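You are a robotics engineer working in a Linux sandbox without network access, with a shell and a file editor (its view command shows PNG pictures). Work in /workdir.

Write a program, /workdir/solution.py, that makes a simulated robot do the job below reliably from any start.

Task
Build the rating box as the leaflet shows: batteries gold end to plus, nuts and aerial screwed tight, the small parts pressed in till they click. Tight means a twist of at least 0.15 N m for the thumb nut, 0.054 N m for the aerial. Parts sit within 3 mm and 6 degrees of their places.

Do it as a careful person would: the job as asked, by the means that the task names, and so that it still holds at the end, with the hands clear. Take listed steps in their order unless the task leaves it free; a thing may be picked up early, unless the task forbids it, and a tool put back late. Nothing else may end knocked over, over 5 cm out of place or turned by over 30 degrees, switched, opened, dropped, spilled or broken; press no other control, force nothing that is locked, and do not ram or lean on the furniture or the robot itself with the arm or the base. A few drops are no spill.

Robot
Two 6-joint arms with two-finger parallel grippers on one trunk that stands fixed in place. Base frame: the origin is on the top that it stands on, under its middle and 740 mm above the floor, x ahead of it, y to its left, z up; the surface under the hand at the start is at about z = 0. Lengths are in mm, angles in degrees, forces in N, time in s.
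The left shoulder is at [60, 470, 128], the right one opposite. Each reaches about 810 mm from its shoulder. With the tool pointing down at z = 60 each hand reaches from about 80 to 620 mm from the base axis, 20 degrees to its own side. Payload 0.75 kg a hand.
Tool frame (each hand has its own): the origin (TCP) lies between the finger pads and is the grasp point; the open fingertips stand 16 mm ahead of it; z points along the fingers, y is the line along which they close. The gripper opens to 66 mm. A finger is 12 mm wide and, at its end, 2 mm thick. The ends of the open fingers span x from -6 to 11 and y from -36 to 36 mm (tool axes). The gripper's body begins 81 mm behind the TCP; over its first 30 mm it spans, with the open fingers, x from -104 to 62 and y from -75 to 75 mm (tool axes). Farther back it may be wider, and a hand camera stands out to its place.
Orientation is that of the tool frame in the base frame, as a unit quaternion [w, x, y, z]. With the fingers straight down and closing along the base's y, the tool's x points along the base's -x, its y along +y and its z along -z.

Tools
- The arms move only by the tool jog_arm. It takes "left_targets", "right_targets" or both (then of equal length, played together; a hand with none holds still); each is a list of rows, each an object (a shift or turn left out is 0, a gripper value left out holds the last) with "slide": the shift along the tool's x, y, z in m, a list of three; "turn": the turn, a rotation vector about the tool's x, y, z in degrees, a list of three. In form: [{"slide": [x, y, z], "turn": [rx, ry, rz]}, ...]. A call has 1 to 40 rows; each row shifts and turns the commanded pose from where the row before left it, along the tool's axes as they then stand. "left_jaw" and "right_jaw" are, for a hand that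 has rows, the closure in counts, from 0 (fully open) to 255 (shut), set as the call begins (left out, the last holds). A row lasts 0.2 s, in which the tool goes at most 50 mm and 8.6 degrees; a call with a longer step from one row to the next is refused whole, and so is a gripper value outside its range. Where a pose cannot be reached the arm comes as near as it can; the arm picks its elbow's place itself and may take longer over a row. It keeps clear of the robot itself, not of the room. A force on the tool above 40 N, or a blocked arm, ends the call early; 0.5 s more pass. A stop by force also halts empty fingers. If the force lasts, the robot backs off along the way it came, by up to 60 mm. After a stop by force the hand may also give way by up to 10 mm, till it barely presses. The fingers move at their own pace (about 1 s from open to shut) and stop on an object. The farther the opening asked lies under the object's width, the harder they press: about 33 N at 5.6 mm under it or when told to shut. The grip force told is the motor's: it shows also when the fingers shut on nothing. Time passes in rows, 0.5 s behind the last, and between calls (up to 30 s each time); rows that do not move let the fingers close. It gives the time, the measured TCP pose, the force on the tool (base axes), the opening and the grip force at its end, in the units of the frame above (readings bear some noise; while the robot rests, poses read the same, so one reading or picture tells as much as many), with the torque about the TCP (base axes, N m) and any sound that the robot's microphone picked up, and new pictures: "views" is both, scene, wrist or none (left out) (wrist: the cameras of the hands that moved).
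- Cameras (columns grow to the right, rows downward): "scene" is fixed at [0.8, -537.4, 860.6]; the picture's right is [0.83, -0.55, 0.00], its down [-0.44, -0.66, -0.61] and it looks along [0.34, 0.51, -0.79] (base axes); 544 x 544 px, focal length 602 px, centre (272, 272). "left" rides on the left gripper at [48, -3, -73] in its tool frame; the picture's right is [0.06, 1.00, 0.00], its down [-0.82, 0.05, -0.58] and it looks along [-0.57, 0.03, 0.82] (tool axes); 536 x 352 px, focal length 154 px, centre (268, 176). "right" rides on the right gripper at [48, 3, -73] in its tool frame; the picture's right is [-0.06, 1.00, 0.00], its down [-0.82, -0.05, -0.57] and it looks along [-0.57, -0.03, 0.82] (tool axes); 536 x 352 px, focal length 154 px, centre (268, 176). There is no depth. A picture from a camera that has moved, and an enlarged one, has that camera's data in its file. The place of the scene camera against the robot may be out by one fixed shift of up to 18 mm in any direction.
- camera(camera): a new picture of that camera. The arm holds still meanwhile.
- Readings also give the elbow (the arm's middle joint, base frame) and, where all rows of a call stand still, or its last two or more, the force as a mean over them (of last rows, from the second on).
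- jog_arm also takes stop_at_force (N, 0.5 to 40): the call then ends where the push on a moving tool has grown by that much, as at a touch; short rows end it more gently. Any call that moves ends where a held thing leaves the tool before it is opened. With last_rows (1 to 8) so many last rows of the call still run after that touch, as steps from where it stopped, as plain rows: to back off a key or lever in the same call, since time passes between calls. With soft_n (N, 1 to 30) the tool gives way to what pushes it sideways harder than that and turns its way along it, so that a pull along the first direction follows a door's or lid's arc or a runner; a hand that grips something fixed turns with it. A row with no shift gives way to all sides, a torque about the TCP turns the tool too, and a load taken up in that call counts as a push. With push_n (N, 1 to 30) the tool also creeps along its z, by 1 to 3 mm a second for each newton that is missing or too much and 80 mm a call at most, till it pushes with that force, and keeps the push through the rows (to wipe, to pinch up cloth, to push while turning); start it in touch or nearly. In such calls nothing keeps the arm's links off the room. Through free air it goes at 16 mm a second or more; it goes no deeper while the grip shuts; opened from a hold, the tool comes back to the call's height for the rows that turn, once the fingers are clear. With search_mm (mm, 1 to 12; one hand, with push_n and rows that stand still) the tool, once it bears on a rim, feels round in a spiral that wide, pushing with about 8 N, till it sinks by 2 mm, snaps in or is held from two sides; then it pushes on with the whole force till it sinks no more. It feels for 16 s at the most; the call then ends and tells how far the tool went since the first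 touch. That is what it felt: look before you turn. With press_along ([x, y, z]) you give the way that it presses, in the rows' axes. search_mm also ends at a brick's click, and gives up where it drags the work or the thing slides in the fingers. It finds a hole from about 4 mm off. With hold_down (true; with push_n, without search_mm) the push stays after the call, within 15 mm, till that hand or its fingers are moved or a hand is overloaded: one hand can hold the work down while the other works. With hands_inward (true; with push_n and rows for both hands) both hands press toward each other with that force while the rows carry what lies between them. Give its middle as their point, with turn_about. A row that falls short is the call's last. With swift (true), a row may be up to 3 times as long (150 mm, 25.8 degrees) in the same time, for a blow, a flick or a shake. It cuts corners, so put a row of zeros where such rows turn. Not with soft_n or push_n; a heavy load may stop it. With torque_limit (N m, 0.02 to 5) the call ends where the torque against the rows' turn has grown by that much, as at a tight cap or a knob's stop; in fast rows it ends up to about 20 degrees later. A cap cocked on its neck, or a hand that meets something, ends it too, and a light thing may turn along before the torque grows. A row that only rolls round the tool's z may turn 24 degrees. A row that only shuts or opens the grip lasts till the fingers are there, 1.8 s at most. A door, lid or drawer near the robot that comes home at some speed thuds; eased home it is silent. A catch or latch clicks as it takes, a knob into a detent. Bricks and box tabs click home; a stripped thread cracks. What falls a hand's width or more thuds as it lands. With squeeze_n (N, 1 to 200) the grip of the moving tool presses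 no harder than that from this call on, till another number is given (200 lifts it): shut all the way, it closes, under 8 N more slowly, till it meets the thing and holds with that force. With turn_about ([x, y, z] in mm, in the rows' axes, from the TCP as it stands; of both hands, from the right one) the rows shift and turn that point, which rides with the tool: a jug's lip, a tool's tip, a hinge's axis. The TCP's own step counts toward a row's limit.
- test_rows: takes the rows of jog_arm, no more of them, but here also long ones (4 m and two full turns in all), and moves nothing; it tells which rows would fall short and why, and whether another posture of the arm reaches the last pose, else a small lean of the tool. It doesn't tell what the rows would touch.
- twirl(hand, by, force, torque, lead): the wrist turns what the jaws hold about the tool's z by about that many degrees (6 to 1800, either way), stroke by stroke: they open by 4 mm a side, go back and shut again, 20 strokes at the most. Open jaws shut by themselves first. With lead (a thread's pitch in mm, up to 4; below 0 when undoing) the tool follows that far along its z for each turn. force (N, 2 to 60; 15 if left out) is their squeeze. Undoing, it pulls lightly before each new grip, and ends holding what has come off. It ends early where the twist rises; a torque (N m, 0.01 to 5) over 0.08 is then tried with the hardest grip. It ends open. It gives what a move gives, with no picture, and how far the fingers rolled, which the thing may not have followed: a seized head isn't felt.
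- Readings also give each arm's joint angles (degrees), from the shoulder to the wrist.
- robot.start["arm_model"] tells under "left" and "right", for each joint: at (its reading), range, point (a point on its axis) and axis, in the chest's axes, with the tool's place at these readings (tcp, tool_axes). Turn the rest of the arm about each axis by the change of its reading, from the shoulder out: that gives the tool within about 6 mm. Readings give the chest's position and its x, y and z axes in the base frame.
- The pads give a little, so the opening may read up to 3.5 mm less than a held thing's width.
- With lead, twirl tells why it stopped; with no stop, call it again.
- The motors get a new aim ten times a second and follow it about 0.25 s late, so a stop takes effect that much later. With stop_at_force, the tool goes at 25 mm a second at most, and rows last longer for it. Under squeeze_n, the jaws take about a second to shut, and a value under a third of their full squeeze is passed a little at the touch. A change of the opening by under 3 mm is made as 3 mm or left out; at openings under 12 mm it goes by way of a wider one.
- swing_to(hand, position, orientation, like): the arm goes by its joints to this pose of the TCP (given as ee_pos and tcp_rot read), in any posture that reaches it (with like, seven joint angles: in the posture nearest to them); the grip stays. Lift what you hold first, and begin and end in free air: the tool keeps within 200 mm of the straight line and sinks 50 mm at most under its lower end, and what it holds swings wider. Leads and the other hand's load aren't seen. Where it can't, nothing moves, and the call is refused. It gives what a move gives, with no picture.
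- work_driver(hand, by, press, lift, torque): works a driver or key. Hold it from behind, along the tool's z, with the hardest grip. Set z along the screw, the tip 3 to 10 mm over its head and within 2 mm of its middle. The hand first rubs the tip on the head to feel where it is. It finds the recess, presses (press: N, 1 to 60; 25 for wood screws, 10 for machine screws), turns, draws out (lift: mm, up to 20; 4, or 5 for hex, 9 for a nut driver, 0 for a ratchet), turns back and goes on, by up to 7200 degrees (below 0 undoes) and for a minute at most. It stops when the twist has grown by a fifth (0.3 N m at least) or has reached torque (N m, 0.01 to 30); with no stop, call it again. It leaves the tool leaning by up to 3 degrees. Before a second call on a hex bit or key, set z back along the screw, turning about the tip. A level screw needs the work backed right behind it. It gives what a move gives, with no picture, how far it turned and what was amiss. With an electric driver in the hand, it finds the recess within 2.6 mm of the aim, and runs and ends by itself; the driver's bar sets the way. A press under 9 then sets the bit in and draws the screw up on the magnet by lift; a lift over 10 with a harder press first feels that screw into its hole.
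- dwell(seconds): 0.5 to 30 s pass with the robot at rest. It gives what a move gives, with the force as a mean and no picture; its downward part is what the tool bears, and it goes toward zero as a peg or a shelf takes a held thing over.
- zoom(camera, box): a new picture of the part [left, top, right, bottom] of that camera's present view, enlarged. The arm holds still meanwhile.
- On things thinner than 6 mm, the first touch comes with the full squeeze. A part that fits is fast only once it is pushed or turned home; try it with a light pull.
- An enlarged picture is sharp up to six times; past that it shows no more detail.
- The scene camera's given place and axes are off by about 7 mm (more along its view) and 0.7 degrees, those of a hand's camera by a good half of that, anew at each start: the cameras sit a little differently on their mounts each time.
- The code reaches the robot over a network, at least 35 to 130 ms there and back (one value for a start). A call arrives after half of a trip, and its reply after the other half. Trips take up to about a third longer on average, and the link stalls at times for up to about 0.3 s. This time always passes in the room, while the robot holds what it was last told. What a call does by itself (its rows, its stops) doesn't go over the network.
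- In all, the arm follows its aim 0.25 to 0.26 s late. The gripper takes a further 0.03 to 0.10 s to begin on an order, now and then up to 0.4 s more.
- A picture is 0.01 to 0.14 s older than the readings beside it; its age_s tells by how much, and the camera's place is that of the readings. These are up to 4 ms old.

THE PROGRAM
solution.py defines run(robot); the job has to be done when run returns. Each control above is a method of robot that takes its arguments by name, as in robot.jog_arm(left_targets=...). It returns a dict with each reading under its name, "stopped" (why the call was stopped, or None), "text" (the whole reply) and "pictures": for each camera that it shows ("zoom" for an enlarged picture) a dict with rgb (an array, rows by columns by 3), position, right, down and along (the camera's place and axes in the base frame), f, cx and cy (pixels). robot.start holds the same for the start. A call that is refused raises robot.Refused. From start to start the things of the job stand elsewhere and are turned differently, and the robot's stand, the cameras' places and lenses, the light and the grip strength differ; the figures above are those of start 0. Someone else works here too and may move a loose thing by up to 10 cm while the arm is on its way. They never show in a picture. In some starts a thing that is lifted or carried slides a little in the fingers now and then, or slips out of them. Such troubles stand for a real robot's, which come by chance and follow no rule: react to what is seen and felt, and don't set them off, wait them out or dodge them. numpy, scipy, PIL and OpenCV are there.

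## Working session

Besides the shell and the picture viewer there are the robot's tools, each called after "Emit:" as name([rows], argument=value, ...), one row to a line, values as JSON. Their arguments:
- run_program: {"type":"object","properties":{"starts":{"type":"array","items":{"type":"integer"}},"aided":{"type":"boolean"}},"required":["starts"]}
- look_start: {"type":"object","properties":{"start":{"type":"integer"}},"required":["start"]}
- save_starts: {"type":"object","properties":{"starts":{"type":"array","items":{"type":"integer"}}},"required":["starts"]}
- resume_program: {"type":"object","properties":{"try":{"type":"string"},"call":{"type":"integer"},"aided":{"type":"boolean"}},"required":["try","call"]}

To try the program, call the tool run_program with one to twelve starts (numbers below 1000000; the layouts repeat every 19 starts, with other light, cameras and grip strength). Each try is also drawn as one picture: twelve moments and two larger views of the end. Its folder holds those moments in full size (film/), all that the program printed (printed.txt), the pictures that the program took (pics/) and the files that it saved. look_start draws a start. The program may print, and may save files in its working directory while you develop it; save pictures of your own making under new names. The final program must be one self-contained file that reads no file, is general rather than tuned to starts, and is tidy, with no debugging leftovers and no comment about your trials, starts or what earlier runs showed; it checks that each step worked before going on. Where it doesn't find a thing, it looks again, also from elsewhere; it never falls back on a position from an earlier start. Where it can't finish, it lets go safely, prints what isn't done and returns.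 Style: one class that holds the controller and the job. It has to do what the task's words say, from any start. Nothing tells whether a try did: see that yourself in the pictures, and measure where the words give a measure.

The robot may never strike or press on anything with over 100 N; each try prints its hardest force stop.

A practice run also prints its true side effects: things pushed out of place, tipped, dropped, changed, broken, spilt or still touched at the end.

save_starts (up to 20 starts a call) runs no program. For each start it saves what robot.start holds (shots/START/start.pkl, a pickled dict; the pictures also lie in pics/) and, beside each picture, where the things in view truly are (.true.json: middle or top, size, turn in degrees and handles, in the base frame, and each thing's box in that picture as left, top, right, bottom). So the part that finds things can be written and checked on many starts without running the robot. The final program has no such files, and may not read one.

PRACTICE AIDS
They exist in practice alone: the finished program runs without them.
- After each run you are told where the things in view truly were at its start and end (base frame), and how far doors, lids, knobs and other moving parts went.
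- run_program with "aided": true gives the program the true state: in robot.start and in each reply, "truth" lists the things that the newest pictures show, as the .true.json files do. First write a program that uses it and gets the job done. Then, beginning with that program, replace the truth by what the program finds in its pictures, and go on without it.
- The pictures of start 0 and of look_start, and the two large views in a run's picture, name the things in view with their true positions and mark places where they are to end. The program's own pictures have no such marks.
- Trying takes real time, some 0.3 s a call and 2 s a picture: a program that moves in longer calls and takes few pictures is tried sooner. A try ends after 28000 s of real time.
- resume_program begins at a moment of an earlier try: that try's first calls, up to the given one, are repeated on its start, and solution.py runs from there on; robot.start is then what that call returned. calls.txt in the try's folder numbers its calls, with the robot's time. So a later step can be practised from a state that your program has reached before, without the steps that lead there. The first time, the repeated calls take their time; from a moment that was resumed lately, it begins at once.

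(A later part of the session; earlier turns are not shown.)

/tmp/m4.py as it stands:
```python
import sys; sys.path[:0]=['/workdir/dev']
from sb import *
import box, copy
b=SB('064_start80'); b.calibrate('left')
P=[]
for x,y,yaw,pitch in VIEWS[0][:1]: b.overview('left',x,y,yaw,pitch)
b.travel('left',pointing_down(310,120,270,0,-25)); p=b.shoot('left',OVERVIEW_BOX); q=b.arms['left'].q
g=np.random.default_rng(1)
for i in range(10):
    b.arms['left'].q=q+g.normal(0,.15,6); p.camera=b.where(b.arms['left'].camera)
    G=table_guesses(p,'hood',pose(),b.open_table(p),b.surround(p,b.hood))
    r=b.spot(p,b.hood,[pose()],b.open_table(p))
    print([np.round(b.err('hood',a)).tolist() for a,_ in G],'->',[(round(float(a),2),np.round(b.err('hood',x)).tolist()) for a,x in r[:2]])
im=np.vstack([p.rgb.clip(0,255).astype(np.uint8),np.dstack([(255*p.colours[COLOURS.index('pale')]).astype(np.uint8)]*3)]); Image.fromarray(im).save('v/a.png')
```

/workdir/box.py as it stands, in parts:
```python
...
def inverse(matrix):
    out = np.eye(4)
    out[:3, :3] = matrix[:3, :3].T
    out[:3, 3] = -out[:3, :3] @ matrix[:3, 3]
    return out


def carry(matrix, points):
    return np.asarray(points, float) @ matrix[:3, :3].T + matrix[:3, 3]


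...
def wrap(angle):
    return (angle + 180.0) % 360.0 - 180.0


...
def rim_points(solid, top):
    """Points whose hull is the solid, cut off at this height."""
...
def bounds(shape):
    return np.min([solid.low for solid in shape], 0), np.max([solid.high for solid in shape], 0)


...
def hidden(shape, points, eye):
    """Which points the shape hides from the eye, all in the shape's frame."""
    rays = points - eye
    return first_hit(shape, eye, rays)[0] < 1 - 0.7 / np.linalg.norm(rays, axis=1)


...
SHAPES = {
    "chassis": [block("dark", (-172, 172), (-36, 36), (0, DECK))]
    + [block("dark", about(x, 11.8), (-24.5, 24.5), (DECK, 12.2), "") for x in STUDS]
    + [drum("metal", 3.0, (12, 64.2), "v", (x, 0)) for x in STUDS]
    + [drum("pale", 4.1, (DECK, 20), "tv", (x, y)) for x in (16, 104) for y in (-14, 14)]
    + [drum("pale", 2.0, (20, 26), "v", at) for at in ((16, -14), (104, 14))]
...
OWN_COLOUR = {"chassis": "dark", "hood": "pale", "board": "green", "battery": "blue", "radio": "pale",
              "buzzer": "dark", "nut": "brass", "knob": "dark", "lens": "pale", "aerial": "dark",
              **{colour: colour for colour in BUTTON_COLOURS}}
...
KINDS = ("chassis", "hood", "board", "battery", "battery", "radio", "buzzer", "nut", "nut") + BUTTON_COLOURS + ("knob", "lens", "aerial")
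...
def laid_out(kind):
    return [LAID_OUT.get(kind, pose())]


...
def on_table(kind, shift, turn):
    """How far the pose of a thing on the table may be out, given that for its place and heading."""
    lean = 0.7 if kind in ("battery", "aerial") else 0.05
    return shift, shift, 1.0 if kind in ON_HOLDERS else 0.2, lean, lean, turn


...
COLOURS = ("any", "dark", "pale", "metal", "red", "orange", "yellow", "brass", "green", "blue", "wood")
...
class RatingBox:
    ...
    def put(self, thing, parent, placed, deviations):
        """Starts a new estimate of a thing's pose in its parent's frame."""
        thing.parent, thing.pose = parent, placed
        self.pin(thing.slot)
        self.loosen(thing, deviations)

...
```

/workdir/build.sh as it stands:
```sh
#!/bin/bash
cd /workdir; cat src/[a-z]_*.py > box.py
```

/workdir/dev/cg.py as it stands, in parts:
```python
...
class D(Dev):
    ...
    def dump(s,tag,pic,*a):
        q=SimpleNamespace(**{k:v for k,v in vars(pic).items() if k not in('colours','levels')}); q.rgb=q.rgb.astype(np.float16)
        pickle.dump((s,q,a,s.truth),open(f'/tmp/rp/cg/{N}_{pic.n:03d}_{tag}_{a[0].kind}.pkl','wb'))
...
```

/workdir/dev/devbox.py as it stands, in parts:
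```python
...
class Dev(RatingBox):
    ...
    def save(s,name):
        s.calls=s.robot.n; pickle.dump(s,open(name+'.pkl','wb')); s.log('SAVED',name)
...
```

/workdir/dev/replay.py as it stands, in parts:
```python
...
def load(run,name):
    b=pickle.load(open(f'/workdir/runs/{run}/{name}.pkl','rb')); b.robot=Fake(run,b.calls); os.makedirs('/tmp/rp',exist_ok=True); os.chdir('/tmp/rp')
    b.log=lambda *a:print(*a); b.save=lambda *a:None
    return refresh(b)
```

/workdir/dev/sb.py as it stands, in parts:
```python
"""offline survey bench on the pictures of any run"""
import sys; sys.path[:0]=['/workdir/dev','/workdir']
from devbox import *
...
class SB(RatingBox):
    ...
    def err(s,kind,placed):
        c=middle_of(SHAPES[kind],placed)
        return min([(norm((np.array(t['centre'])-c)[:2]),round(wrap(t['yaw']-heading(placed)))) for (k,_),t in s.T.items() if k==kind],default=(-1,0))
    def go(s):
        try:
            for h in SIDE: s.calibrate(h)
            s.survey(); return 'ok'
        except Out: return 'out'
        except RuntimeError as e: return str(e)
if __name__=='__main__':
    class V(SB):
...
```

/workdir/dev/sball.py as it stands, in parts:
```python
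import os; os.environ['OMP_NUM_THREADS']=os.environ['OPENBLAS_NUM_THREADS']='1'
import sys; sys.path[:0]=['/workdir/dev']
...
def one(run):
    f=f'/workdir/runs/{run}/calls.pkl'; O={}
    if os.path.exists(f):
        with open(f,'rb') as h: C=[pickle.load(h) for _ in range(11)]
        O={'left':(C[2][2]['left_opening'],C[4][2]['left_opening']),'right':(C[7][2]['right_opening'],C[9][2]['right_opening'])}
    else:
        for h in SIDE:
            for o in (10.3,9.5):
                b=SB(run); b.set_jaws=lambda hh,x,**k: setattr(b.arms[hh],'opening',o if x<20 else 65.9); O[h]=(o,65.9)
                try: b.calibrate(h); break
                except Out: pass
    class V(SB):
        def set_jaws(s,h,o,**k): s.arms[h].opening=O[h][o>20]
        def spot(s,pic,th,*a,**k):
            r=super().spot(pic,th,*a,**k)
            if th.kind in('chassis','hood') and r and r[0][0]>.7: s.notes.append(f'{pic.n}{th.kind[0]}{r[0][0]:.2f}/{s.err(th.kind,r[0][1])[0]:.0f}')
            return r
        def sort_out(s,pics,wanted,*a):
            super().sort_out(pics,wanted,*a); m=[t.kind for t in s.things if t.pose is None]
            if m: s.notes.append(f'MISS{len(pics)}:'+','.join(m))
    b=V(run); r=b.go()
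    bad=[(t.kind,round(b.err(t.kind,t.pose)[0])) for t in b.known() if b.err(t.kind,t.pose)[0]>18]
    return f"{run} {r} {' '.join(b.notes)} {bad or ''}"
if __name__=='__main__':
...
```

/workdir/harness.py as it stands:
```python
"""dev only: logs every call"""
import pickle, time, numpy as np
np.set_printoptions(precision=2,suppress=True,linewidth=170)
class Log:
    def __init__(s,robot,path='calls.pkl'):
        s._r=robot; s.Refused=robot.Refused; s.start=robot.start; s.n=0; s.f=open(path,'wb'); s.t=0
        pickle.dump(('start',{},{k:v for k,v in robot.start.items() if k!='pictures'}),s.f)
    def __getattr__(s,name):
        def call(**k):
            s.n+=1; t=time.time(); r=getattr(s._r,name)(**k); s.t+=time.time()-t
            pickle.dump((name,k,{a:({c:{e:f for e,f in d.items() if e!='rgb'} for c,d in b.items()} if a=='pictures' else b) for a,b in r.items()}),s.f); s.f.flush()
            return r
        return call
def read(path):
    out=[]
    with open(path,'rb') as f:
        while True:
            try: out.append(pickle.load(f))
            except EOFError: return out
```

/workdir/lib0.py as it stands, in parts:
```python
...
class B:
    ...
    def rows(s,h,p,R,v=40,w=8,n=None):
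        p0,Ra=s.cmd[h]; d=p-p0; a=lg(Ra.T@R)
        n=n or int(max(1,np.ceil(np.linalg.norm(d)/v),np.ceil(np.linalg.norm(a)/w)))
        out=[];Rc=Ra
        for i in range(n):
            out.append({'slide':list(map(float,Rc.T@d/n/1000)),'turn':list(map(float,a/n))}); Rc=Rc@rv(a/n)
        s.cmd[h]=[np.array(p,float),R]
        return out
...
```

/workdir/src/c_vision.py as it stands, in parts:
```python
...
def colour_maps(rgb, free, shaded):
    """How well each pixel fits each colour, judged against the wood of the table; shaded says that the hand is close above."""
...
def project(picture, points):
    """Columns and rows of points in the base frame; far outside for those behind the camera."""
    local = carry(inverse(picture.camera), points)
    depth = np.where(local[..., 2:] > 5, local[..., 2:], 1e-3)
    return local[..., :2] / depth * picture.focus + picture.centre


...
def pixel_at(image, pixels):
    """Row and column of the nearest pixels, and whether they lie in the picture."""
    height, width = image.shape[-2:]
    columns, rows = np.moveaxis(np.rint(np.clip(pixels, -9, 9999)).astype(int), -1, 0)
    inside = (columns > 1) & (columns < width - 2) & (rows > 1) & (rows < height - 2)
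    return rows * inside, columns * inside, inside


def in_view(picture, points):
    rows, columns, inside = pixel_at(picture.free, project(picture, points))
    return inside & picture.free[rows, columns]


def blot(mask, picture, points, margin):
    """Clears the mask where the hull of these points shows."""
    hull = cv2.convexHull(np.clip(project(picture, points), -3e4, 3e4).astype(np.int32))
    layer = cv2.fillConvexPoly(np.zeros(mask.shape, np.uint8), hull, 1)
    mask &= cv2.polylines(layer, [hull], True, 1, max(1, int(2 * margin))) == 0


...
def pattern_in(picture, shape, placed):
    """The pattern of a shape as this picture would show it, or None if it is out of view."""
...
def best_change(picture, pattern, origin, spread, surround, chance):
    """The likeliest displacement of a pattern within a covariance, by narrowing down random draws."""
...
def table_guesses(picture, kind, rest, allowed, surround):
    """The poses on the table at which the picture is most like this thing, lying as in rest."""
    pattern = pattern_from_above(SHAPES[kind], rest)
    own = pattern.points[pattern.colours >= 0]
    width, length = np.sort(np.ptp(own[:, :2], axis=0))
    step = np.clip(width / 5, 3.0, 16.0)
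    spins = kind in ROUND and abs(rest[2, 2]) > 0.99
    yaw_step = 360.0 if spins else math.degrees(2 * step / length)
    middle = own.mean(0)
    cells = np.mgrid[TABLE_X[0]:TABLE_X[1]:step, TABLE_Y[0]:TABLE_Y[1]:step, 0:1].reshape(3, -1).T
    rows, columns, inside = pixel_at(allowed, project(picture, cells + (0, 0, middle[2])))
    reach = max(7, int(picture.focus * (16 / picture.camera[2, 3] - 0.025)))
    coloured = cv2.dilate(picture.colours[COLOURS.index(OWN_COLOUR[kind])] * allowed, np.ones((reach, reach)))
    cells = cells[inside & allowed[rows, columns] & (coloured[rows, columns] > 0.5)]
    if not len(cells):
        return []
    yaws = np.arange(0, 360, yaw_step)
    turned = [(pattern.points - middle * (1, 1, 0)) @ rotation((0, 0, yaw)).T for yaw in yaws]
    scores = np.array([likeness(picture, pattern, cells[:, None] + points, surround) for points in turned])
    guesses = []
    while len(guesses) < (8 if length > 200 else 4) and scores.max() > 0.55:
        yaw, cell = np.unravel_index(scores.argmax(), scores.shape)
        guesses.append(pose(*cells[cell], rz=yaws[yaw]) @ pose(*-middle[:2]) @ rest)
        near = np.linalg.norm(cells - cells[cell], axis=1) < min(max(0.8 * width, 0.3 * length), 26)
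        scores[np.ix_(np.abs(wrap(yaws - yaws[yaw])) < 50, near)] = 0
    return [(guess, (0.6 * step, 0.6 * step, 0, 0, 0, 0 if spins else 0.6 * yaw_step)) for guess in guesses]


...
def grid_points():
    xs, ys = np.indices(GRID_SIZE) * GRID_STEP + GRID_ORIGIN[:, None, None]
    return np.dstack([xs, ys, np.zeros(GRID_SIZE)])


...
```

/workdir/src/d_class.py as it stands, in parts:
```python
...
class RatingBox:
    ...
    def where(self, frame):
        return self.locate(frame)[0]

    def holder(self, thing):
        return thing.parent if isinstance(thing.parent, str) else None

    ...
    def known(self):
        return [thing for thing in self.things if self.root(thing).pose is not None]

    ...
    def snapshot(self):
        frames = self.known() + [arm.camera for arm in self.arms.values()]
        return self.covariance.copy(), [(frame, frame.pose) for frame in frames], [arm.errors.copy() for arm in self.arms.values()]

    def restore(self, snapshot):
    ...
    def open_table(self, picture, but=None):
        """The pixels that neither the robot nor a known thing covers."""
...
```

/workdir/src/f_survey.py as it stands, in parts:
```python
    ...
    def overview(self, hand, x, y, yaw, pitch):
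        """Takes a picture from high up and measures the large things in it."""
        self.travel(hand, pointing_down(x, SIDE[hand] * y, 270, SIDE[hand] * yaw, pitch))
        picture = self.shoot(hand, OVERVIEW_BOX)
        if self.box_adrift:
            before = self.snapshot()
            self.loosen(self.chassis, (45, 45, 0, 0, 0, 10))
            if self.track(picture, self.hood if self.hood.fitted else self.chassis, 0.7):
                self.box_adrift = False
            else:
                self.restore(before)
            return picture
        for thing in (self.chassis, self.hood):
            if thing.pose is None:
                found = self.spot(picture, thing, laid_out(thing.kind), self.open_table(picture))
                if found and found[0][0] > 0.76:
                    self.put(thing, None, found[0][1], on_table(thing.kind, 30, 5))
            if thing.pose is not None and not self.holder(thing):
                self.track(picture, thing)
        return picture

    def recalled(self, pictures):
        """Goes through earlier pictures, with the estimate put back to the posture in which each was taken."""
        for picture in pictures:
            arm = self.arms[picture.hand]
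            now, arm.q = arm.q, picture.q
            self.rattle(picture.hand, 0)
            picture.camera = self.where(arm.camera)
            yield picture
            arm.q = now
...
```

View /workdir/v/a.png

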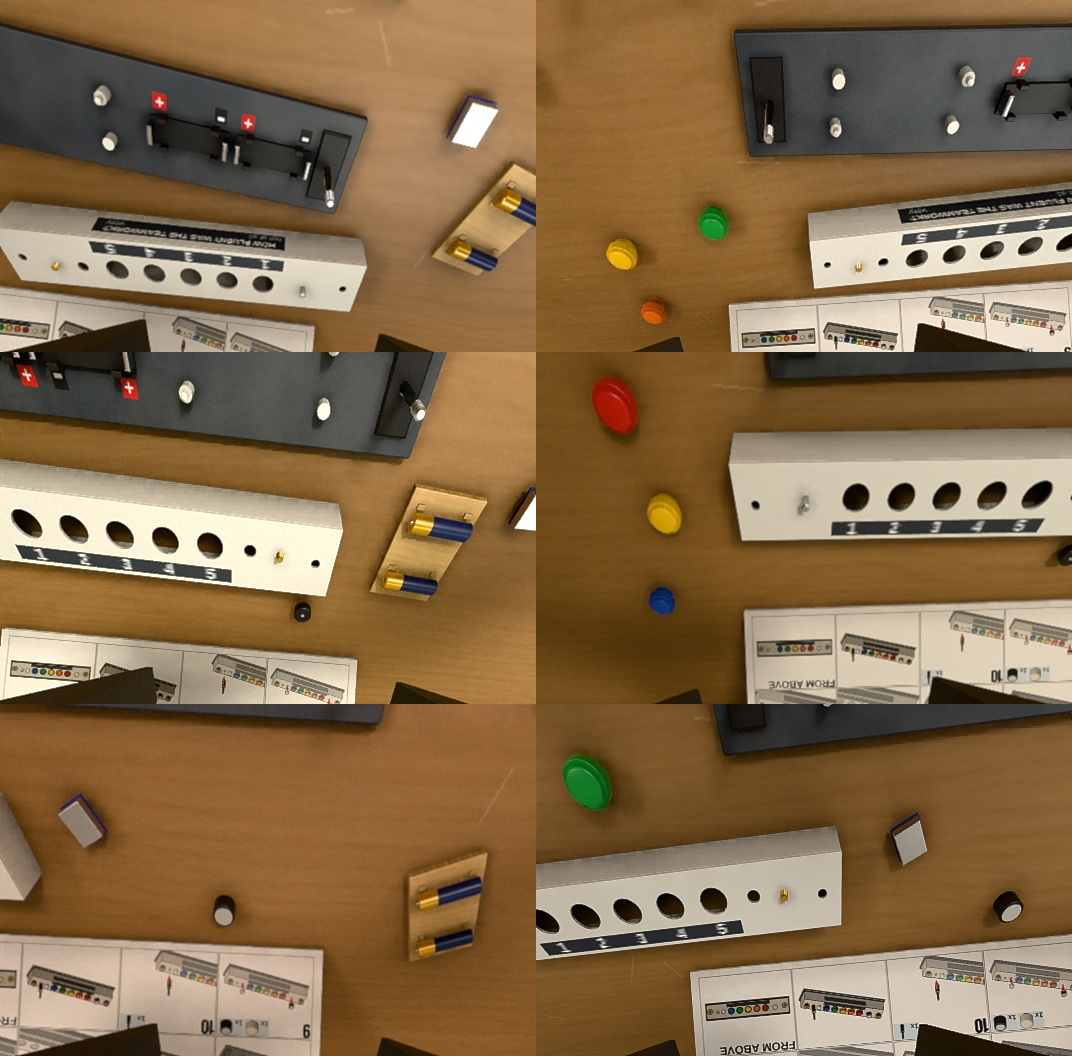

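```bash
cd /workdir; python - <<'E'
def sub(p,a,b):
    s=open(p).read(); assert s.count(a)==1,(p,a,s.count(a)); open(p,'w').write(s.replace(a,b))
sub('src/c_vision.py',"reach = max(7, int(picture.focus * (16 / picture.camera[2, 3] - 0.025)))","reach = max(7, int(picture.focus * (max(16, width - 10) / picture.camera[2, 3] - 0.025)))  # its middle may be a hole")
E
./build.sh; python /tmp/m4.py | cut -c1-40,130-220 | head -5; (python dev/sball.py > /tmp/sball.txt 2>&1 &) ; python - <<'E'
import re
L=open('/workdir/runs/064_start78/calls.txt').read().split('\n')
print(len(L))
E
ls runs/064_start78/pics | wc -l; ls runs/064_start78/film
```

```text
[[31.0, 3.0], [4.0, -8.0], [64.0, 3.0],  [3.0, 0.0]), (0.76, [67.0, 0.0])]
[[4.0, -8.0], [31.0, 3.0], [36.0, -8.0],.0, 0.0]), (0.78, [34.0, 0.0])]
[[20.0, 0.0], [36.0, 0.0], [42.0, 3.0], .0]), (0.87, [2.0, 0.0])]
[[8.0, 0.0], [29.0, 0.0], [31.0, 3.0], [0.0]), (0.89, [3.0, 0.0])]
[[8.0, 0.0], [31.0, 0.0], [36.0, -4.0], , [6.0, 0.0]), (0.79, [33.0, -1.0])]
928
440
00_0s.png
01_64s.png
02_120s.png
03_197s.png
04_310s.png
05_487s.png
06_747s.png
07_925s.png
08_1143s.png
09_1408s.png
10_1730s.png
11_2039s.png
```

View /workdir/runs/064_start78/film.png

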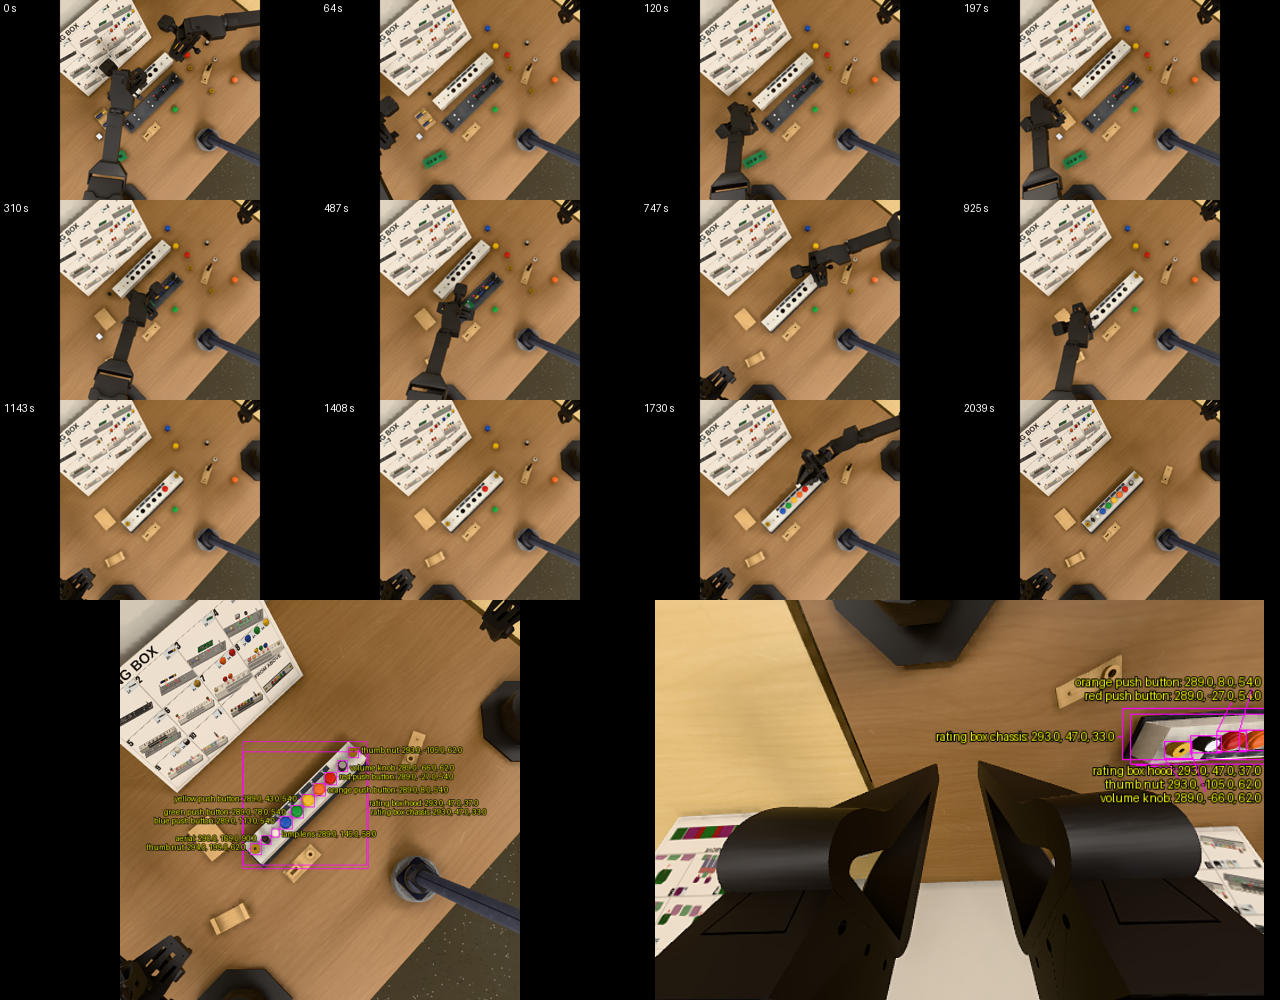

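```bash
cd /workdir; cat > /tmp/m5.py <<'E'
import sys; sys.path[:0]=['/workdir/dev']
from sb import *
run,kind=sys.argv[1:3]; tiles=[]
class V(SB):
    def set_jaws(s,h,o,**k): s.arms[h].opening=float(sys.argv[3]) if o<20 else 65.9
    def spot(s,pic,th,*a,**k):
        r=super().spot(pic,th,*a,**k)
        if th.kind==kind:
            for (k_,_),t in s.T.items():
                if k_!=kind: continue
                c=np.array(t['centre'],float); u=project(pic,c)
                if in_view(pic,c[None])[0]:
                    x,y=np.rint(u).astype(int); crop=lambda im:np.pad(im,((45,45),(45,45),(0,0)))[y:y+90,x:x+90]
                    tiles.append(np.vstack([crop(pic.rgb.clip(0,255).astype(np.uint8)),crop(np.dstack([(255*pic.colours[COLOURS.index(OWN_COLOUR[kind])]).astype(np.uint8)]*3)),crop(np.dstack([(255*a[1]).astype(np.uint8)]*3))]))
                    hsv=cv2.cvtColor(pic.rgb/255,cv2.COLOR_RGB2HSV); w=pic.free&(np.abs(hsv[...,0]-33)<13)&(hsv[...,1]>.4)
                    sat=hsv[max(y-16,0):y+16,max(x-16,0):x+16].reshape(-1,3); top=sat[sat[:,1]>np.percentile(sat[:,1],75)]
                    print(pic.n,pic.hand,u.round(),'hsv',np.median(top,0).round(2),'wood',np.median(hsv[w],0).round(2),[(round(float(a),2),round(s.err(kind,p)[0])) for a,p in r[:3]])
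        return r
    def sightings(s,*a):
        r=super().sightings(*a); print('ranked',[(round(float(a),2),round(s.err(k,p)[0])) for a,k,p in r if k==kind][:5]); return r
b=V(run); print(b.go(),[round(float(a.red_gain),2) for a in b.arms.values()])
Image.fromarray(np.hstack(tiles)).resize((180*len(tiles),540)).save('v/a.png')
E
python - <<'E'
import sys; sys.path[:0]=['/workdir']
from harness import read
C=read('/workdir/runs/065_start78/calls.pkl'); print(C[2][2]['left_opening'],C[7][2]['right_opening'])
E
python /tmp/m5.py 065_start78 orange 10.3
```

```text
10.2 10.0
14 right [271. 149.] hsv [20.08  0.83  0.89] wood [28.76  0.48  0.8 ] []
15 right [ 64. 202.] hsv [23.67  0.93  0.86] wood [28.77  0.48  0.83] [(0.71, 2)]
ranked [(0.67, 2)]
14 right [272. 150.] hsv [20.26  0.83  0.89] wood [28.76  0.48  0.8 ] []
15 right [ 68. 204.] hsv [23.69  0.93  0.86] wood [28.77  0.48  0.83] [(0.71, 5)]
25 right [525.  48.] hsv [23.57  0.98  0.71] wood [29.33  0.52  0.74] [(0.77, 5)]
26 right [391.  19.] hsv [22.26  0.92  0.74] wood [29.3   0.51  0.64] []
27 right [102. 179.] hsv [22.93  0.93  0.8 ] wood [29.34  0.52  0.74] []
ranked [(0.7, 5), (0.68, 5)]
ok [1.07, 1.05]
```

View /workdir/v/a.png

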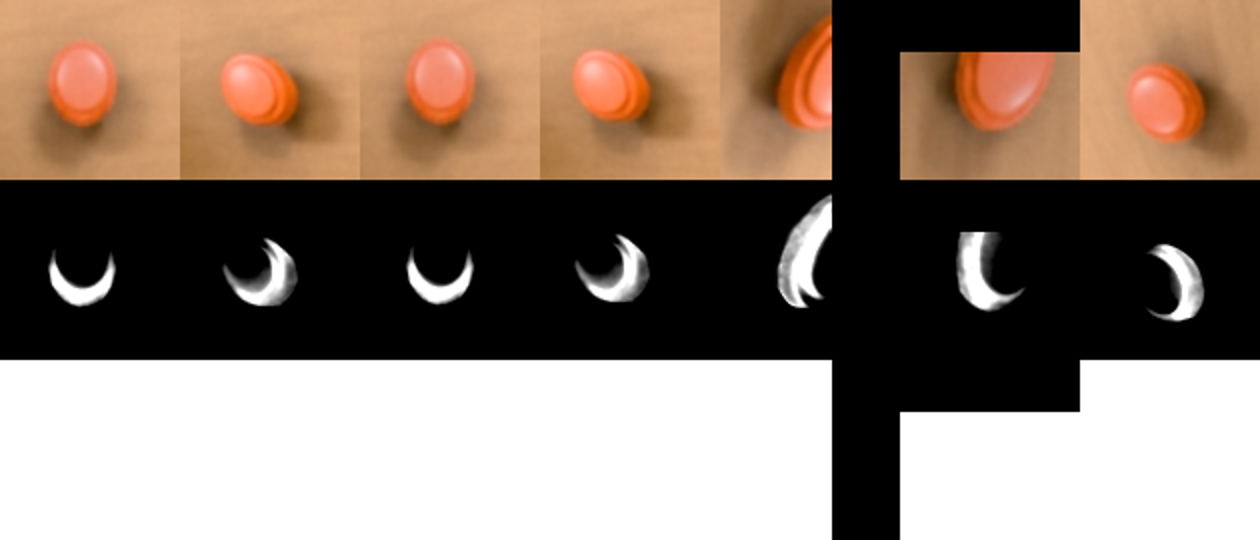

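```bash
cd /workdir; sleep 420; cat /tmp/sball.txt | awk '{printf "%s; ", $0} NR%3==0{print ""}' | sed 's/_start/_/g'
```

```text
064_78 ok 4c0.88/11 5h0.86/7 MISS12:orange ; 064_80 ok 4c0.83/13 5h0.77/70 ; 051_0 ok 4c0.87/17 5h0.84/13 ; 
051_1 ok 4c0.87/4 5h0.90/14 MISS12:radio ; 051_2 ok 4c0.89/11 5h0.87/7 ; 051_3 ok 4c0.90/25 5h0.88/12 ; 
051_12 ok 4c0.86/15 5h0.88/15 ; 051_13 ok 4c0.92/20 5h0.87/20 ; 051_14 ok 4c0.90/23 5h0.91/12 ; 
051_15 ok 4c0.91/16 5h0.91/14 ; 051_16 ok 4c0.87/14 10h0.86/30 ; 051_17 ok 4c0.88/8 5h0.84/4 MISS12:battery ; 
051_18 ok 5c0.88/16 5h0.83/16 MISS12:battery ; 051_19 ok 4c0.88/17 11h0.82/10 ; 052_20 out 4c0.89/4 5h0.90/7 MISS12:radio ; 
052_21 ok 4c0.87/11 5h0.91/6 ; 052_22 ok 4c0.91/26 5h0.87/13 MISS12:battery,yellow MISS24:yellow ; 052_25 ok 4c0.87/9 4h0.88/8 MISS12:aerial ; 
052_31 ok 4c0.73/99 5c0.90/11 5h0.89/19 ; 052_32 ok 4c0.90/19 5h0.87/19 ; 052_33 ok 4c0.89/24 5h0.90/11 ; 
052_34 ok 4c0.88/15 5h0.88/14 ; 052_35 ok 4c0.89/14 10h0.89/16 ; 052_36 ok 4c0.88/8 5h0.89/2 ; 
052_37 ok 5c0.91/15 5h0.84/11 ; 052_38 ok 4c0.88/17 5h0.84/22 ; 056_39 ok 4c0.89/5 5h0.87/12 MISS12:radio ; 
056_40 ok 4c0.86/11 5h0.89/6 ; 056_41 ok 4c0.90/25 5h0.89/14 ; 056_42 out 4c0.87/13 5h0.87/7 MISS12:knob ; 
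056_43 ok 4c0.87/4 11h0.83/12 ; 056_45 ok 4c0.87/33 5h0.93/12 ; 056_46 ok 4c0.92/27 11h0.88/29 ; 
056_47 ok 4c0.88/13 5h0.87/5 ; 056_48 ok 4c0.84/16 5h0.81/12 ; 056_49 ok 4c0.86/11 11h0.86/20 ; 
057_52 ok 4c0.91/23 5h0.94/11 ; 056_55 ok 4c0.88/8 5h0.86/1 ; 063_56 ok 5c0.91/15 5h0.85/5 ; 
063_57 ok 4c0.88/17 5h0.84/10 ; 
```

```bash
cd /workdir; pkill -f sball.py; python - <<'E'
def sub(p,a,b):
    s=open(p).read(); assert s.count(a)==1,(p,a,s.count(a)); open(p,'w').write(s.replace(a,b))
sub('src/f_survey.py','''            if thing.pose is None:
                found = self.spot(picture, thing, laid_out(thing.kind), self.open_table(picture))
                if found and found[0][0] > 0.76:
                    self.put(thing, None, found[0][1], on_table(thing.kind, 30, 5))
            if thing.pose is not None and not self.holder(thing):
                self.track(picture, thing)
        return picture
''','''            if thing.pose is None:
                self.make_out(picture, thing)
            elif not self.holder(thing):
                self.track(picture, thing)
        return picture

    def make_out(self, picture, thing):
        """Looks for a large thing anywhere in a picture, and keeps the first guess that its edges bear out."""
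        for score, guess in self.spot(picture, thing, laid_out(thing.kind), self.open_table(picture))[:3]:
            before = self.snapshot()
            self.put(thing, None, guess, on_table(thing.kind, 30, 5))
            if score > 0.7 and (self.track(picture, thing) or 0) > 0.8:
                return
            thing.pose = None
            self.restore(before)
''')
sub('dev/sball.py',"""        def spot(s,pic,th,*a,**k):
            r=super().spot(pic,th,*a,**k)
            if th.kind in('chassis','hood') and r and r[0][0]>.7: s.notes.append(f'{pic.n}{th.kind[0]}{r[0][0]:.2f}/{s.err(th.kind,r[0][1])[0]:.0f}')
            return r
""","""        mo=False
        def make_out(s,*a): s.mo=True; super().make_out(*a); s.mo=False
        def track(s,pic,th,*a):
            r=super().track(pic,th,*a)
            if s.mo: s.notes.append(f'{pic.n}{th.kind[0]}{r or 0:.2f}/{s.err(th.kind,th.pose)[0]:.0f}'+'R'*(abs(s.err(th.kind,th.pose)[1])>90))
            return r
""")
sub('dev/sball.py',"""    return f"{run} {r}""","""    D=[]
    for p in b.recalled(b.pics[4:]):
        for t in b.known(): b.track(p,t,.7) if t.kind in('chassis','hood') else 0
        D.append(dict(file=p.file,gain=b.arms[p.hand].red_gain,camera=p.camera.copy(),focus=p.focus,centre=p.centre,free=np.packbits(p.free),hand=p.hand,n=p.n,poses=[(t.kind,b.where(t)) for t in b.known()]))
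    os.makedirs('/tmp/sd',exist_ok=True); pickle.dump(D,open(f'/tmp/sd/{run}.pkl','wb'))
    return f"{run} {r}""")
E
./build.sh; timeout 1500 python dev/sball.py > /tmp/sball.txt 2>&1; cat /tmp/sball.txt | awk '{printf "%s; ", $0} NR%3==0{print ""}' | sed 's/_start/_/g'
```

```text
Still running in the background as job /tmp/bash_jobs.1000/e18f153f202f (pid 15031).
```

```bash
cat /tmp/bash_jobs.1000/e18f153f202f/stdout /tmp/bash_jobs.1000/e18f153f202f/stderr
```

```text
064_78 ok 4c0.85/7 5h0.97/5 MISS12:orange ; 064_80 ok 4c0.89/0 5h0.95/8 ; 051_0 ok 4c0.93/5 5h0.99/11 ; 
051_1 ok 4c0.92/14 5h0.97/8 MISS12:radio ; 051_2 ok 4c0.89/6 5h0.95/6 ; 051_3 ok 4c0.92/9 5h0.97/11 ; 
051_12 ok 4c0.90/17 5h0.98/16 ; 051_13 ok 4c0.93/16 5h0.96/19 ; 051_14 ok 4c0.94/12 5h0.99/11 ; 
051_15 ok 4c0.95/4 5h0.97/10 ; 051_16 ok 4c0.91/8 10h0.99/28 ; 051_17 ok 4c0.89/5 5h0.98/1 MISS12:battery ; 
051_18 ok 5c0.87/18 5h0.98/2 MISS12:battery ; 051_19 ok 4c0.89/3 11h0.99/9 ; 052_20 out 4c0.92/8 5h0.96/5 MISS12:radio ; 
052_21 ok 4c0.86/4 5h0.98/6 ; 052_22 ok 4c0.93/10 5h0.95/11 MISS12:battery,yellow MISS24:yellow ; 052_25 ok 4c0.86/8 4h0.96/6 MISS12:aerial ; 
052_31 ok 4c0.66/89 4c0.76/153R 5c0.92/16 5h0.99/20 ; 052_32 ok 4c0.91/17 5h0.93/18 ; 052_33 ok 4c0.89/11 5h0.99/11 ; 
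052_34 ok 4c0.89/4 5h0.97/7 ; 052_35 ok 4c0.92/11 10h1.00/16 ; 052_36 ok 4c0.93/1 5h0.99/0 ; 
052_37 ok 5c0.90/13 5h0.99/1 ; 052_38 ok 4c0.94/2 5h0.98/16 ; 056_39 ok 4c0.92/9 5h0.98/6 MISS12:radio ; 
056_40 ok 4c0.83/7 5h0.98/4 ; 056_41 ok 4c0.92/14 5h0.96/12 ; 056_42 out 4c0.91/6 5h0.93/4 MISS12:knob ; 
056_43 ok 4c0.93/7 11h0.98/12 ; 056_45 ok 4c0.94/10 5h0.99/11 ; 056_46 ok 4c0.93/15 11h0.99/22 ; 
056_47 ok 4c0.94/6 5h0.95/6 ; 056_48 ok 4c0.88/6 5h0.95/11 ; 056_49 ok 4c0.92/30 11h0.98/18 ; 
057_52 ok 4c0.95/10 5h0.99/11 ; 056_55 ok 4c0.93/4 5h0.98/2 ; 063_56 ok 5c0.91/7 5h0.98/2 ; 
063_57 ok 4c0.93/5 5h0.99/9 ; 063_58 ok 4c0.93/18 5h0.97/10 MISS12:radio ; 063_59 ok 4c0.89/11 5h0.94/6 ; 
058_60 ok 4c0.93/22 5h0.95/15 ; 063_61 ok 4c0.87/8 5h0.98/8 ; 063_62 ok 4c0.93/7 5h0.96/6 ; 
063_63 ok 4c0.82/7 4h0.96/7 MISS12:aerial ; 058_64 ok 4c0.90/7 5h0.99/13 ; 063_65 ok 4c0.93/13 11h0.99/20 ; 
058_66 ok 4c0.92/8 5h0.96/6 ; 063_67 ok 4c0.93/11 5h0.99/14 ; 058_68 ok 4c0.92/28 5h0.96/18 ; 
058_69 ok 4c0.94/17 5h0.97/14 ; 058_70 ok 4c0.92/15 5h0.93/18 ; 063_71 ok 4c0.92/11 5h0.99/10 ; 
058_72 ok 4c0.87/3 5h0.97/7 ; 058_73 ok 4c0.91/6 10h0.99/21 ; 063_74 ok 4c0.91/3 5h0.99/1 ; 
063_76 ok 4c0.94/11 5h0.99/14 ; 064_77 ok 4c0.93/12 5h0.96/7 MISS12:radio ; 065_78 ok 4c0.83/6 5h0.98/4 MISS12:orange ; 
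064_79 ok 4c0.90/11 5h0.97/10 MISS12:battery ; 065_80 ok 4c0.88/1 5h0.95/5 ; 064_81 ok 4c0.92/8 5h0.96/5 ; 
064_82 ok 4c0.86/3 4h0.96/5 MISS12:aerial ; 064_83 ok 4c0.90/2 5h1.00/11 ; 064_84 ok 4c0.94/13 11h0.98/15 ; 
064_85 ok 4c0.91/5 5h0.95/9 ; 064_86 ok 4c0.93/8 11h0.97/5 ; 064_87 ok 4c0.80/12 4c0.88/33 5h0.96/23 ; 
064_88 ok 4c0.92/19 5h0.97/17 ; 
```

```bash
cd /workdir; python - <<'E'
def sub(p,a,b):
    s=open(p).read(); assert s.count(a)==1,(p,a,s.count(a)); open(p,'w').write(s.replace(a,b))
sub('src/f_survey.py',"if score > 0.7 and (self.track(picture, thing) or 0) > 0.8:","if score > 0.7 and score + (self.track(picture, thing) or 0) > 1.6:")
E
./build.sh; cat > dev/col.py <<'E'
import os; os.environ['OMP_NUM_THREADS']=os.environ['OPENBLAS_NUM_THREADS']='1'
import sys; sys.path[:0]=['/workdir/dev']
from devbox import *
import glob
cv2.setNumThreads(1)
def pics(f):
    for d in pickle.load(open(f,'rb')):
        rgb=cv2.GaussianBlur(np.array(Image.open(d['file']).convert('RGB'))*np.float32([d['gain'],1,1]),(0,0),.8)
        p=SimpleNamespace(rgb=rgb,camera=d['camera'],focus=d['focus'],centre=d['centre'],free=np.unpackbits(d['free'])[:352*536].reshape(352,536).astype(bool),n=d['n'],poses=d['poses'])
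        p.colours=colour_maps(rgb,p.free,False); yield p
def one(f):
    out=[]
    for p in pics(f):
        for kind,W in p.poses:
            if kind in('chassis','hood'): continue
            pat=pattern_in(p,SHAPES[kind],W)
            if pat is None or not in_view(p,pat.points).all(): continue
            if any(hidden(SHAPES[k],carry(inverse(X),pat.points),carry(inverse(X),p.camera[:3,3])).any() for k,X in p.poses if k in('hood','chassis','aerial') and k!=kind): continue
            own=p.colours[COLOURS.index(OWN_COLOUR[kind])]; sur=np.maximum(p.colours[-1],.7)*(1-own)
            ch,sc=best_change(p,pat,W[:3,3],np.diag([16,16,0,0,0,0.])+1e-6*np.eye(6),sur,np.random.default_rng(0))
            pts=pat.points+ch[:3]; x,y=np.rint(project(p,pts).mean(0)).astype(int)
            crop=lambda im:np.pad(im,((35,35),(35,35),(0,0)))[y:y+70,x:x+70]
            out.append((kind,sc,f[8:-4],p.n,np.vstack([crop(p.rgb.clip(0,255).astype(np.uint8)),crop(np.dstack([(255*own).astype(np.uint8)]*3))])))
    return out
if __name__=='__main__':
    from multiprocessing import Pool
    R=sum(Pool(2).map(one,sorted(glob.glob('/tmp/sd/*.pkl'))),[]); pickle.dump(R,open('/tmp/col.pkl','wb')); rows=[]
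    for kind in dict.fromkeys(KINDS[2:]):
        X=sorted([r for r in R if r[0]==kind],key=lambda r:r[1]); best={}
        for r in X: best[r[2]]=r[1]
        print(kind,len(X),'all',np.percentile([r[1] for r in X],[0,2,10,50]).round(2),'best per start',np.percentile(list(best.values()),[0,5,50]).round(2))
        if kind in sys.argv[1:]:
            seen=set(); T=[]
            for r in X:
                if r[2] not in seen and len(T)<16:
                    seen.add(r[2]); im=Image.fromarray(r[4]); ImageDraw.Draw(im).text((1,128),f'{r[2][9:]}.{r[3]} {r[1]:.2f}',fill=(255,0,0)); T.append(np.array(im))
            rows.append(np.hstack(T))
    if rows: Image.fromarray(np.vstack(rows)).save('/workdir/v/a.png')
E
time python dev/col.py orange yellow red nut radio knob battery lens
```

```text
board 140 all [0.78 0.85 0.9  0.92] best per start [0.78 0.89 0.93]
battery 313 all [0.51 0.56 0.64 0.73] best per start [0.68 0.71 0.8 ]
radio 171 all [0.66 0.7  0.72 0.76] best per start [0.7  0.72 0.78]
buzzer 185 all [0.79 0.86 0.91 0.94] best per start [0.9  0.92 0.95]
nut 394 all [0.45 0.49 0.78 0.91] best per start [0.9  0.91 0.94]
red 209 all [0.85 0.87 0.89 0.92] best per start [0.89 0.91 0.93]
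orange 146 all [0.56 0.63 0.77 0.9 ] best per start [0.63 0.75 0.92]
yellow 187 all [0.6  0.65 0.7  0.93] best per start [0.69 0.73 0.94]
green 166 all [0.79 0.83 0.89 0.92] best per start [0.89 0.9  0.93]
blue 174 all [0.74 0.86 0.89 0.92] best per start [0.86 0.9  0.93]
knob 179 all [0.84 0.87 0.89 0.93] best per start [0.89 0.9  0.94]
lens 198 all [0.71 0.77 0.84 0.88] best per start [0.81 0.87 0.91]
aerial 157 all [0.77 0.79 0.81 0.88] best per start [0.77 0.8  0.9 ]
real	0m42.300s
user	1m17.618s
sys	0m0.982s
```

View /workdir/v/a.png

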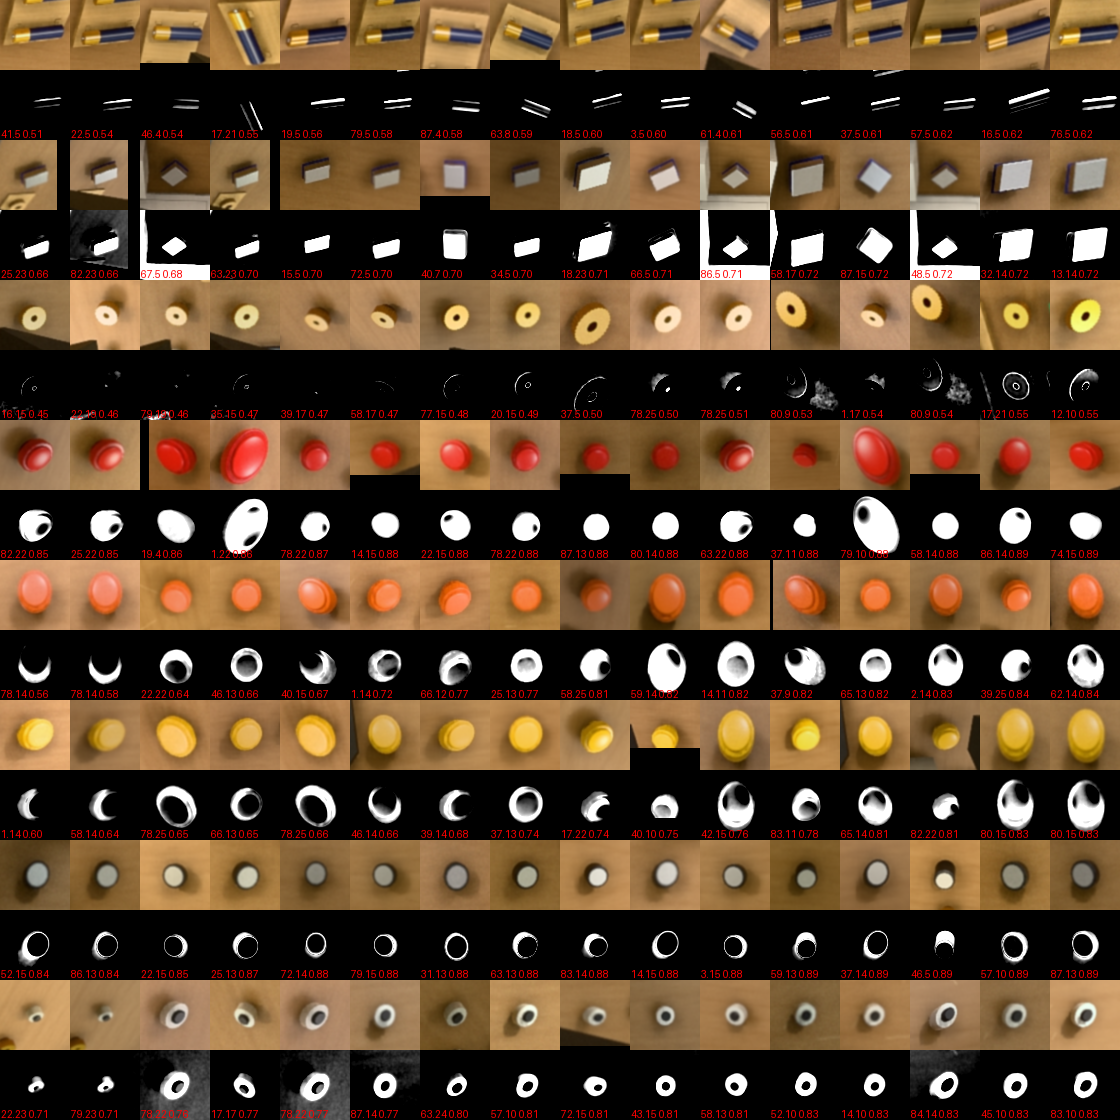

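```bash
cd /workdir; cat > dev/col2.py <<'E'
from col import *
def tsl(p):
    hue,sat,val=cv2.split(cv2.cvtColor(p.rgb/255,cv2.COLOR_RGB2HSV)); w=p.free&(np.abs(hue-33)<13)&(sat>.4)&(val>.18); wh,wv=33,.55
    if w.mean()>.03: wh,wv=np.clip(np.median(hue[w]),27,36),np.median(val[w])
    return np.dstack([wrap(hue-wh),sat,val/wv])
def one(f):
    out={}; g=np.random.default_rng(0)
    for p in pics(f):
        X=tsl(p); bg=p.free.copy()
        for kind,W in p.poses:
            for so in SHAPES[kind][:3]: blot(bg,p,carry(W,rim_points(so,so.high[2])),6)
            if kind not in('orange','yellow','nut','red'): continue
            pat=pattern_in(p,SHAPES[kind],W)
            if pat is None or not in_view(p,pat.points).all(): continue
            if any(hidden(SHAPES[k],carry(inverse(Y),pat.points),carry(inverse(Y),p.camera[:3,3])).any() for k,Y in p.poses if k in('hood','chassis','aerial')): continue
            own=p.colours[COLOURS.index(OWN_COLOUR[kind])]; top=bounds(SHAPES[kind])[1][2]
            a=np.linspace(0,6.28,12); P=carry(W,np.column_stack([5*np.cos(a),5*np.sin(a),0*a+top]))
            ch,sc=best_change(p,pat,W[:3,3],np.diag([4,4,0,0,0,0.])+1e-6*np.eye(6),np.maximum(p.colours[-1],.7)*(1-own),np.random.default_rng(0))
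            r,c,i=pixel_at(p.free,project(p,P+ch[:3])); out.setdefault(kind,[]).append(np.append(np.median(X[r,c],0),own[r,c].mean()))
        G=grid_points()[::2,::2].reshape(-1,3); G=G[(G[:,0]<430)&(np.abs(G[:,1])<500)]; r,c,i=pixel_at(bg,project(p,G)); k=i&bg[r,c]
        out.setdefault('bg',[]).extend(X[r[k],c[k]][g.random(k.sum())<.05])
    return out
if __name__=='__main__':
    from multiprocessing import Pool
    R=Pool(2).map(one,sorted(glob.glob('/tmp/sd/*.pkl'))); D={k:np.array(sum((r.get(k,[]) for r in R),[])) for k in('orange','yellow','nut','red','bg')}
    pickle.dump(D,open('/tmp/col2.pkl','wb'))
    im=np.zeros((500,1400,3),np.uint8)
    for j,(ax,top) in enumerate(((1,1.0),(2,2.5))):
        H=np.histogram2d(D['bg'][:,ax],D['bg'][:,0],bins=(250,350),range=((0,top),(-35,35)))[0]
        im[:,j*700:j*700+700]=cv2.resize(np.clip(np.log1p(H)*35,0,255).astype(np.uint8),(700,500))[...,None]
        for k,col in(('orange',(255,120,0)),('yellow',(255,255,0)),('nut',(0,255,255)),('red',(255,0,0))):
            for x in D[k]: cv2.circle(im,(int(j*700+(x[0]+35)*10),int(x[ax]/top*500)),2 if x[3]>.5 else 4,col,1)
        for t in range(-30,31,10): cv2.putText(im,str(t),(j*700+(t+35)*10-8,12),0,.4,(0,255,0)); cv2.line(im,(j*700+(t+35)*10,14),(j*700+(t+35)*10,500),(0,70,0))
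        for v in np.linspace(0,top,11)[1:-1]: cv2.putText(im,f'{v:.2f}',(j*700,int(v/top*500)),0,.4,(0,255,0))
    Image.fromarray(im).save('/workdir/v/a.png')
E
cd dev; time python col2.py
```

```text
real	0m27.560s
user	0m50.950s
sys	0m0.944s
```

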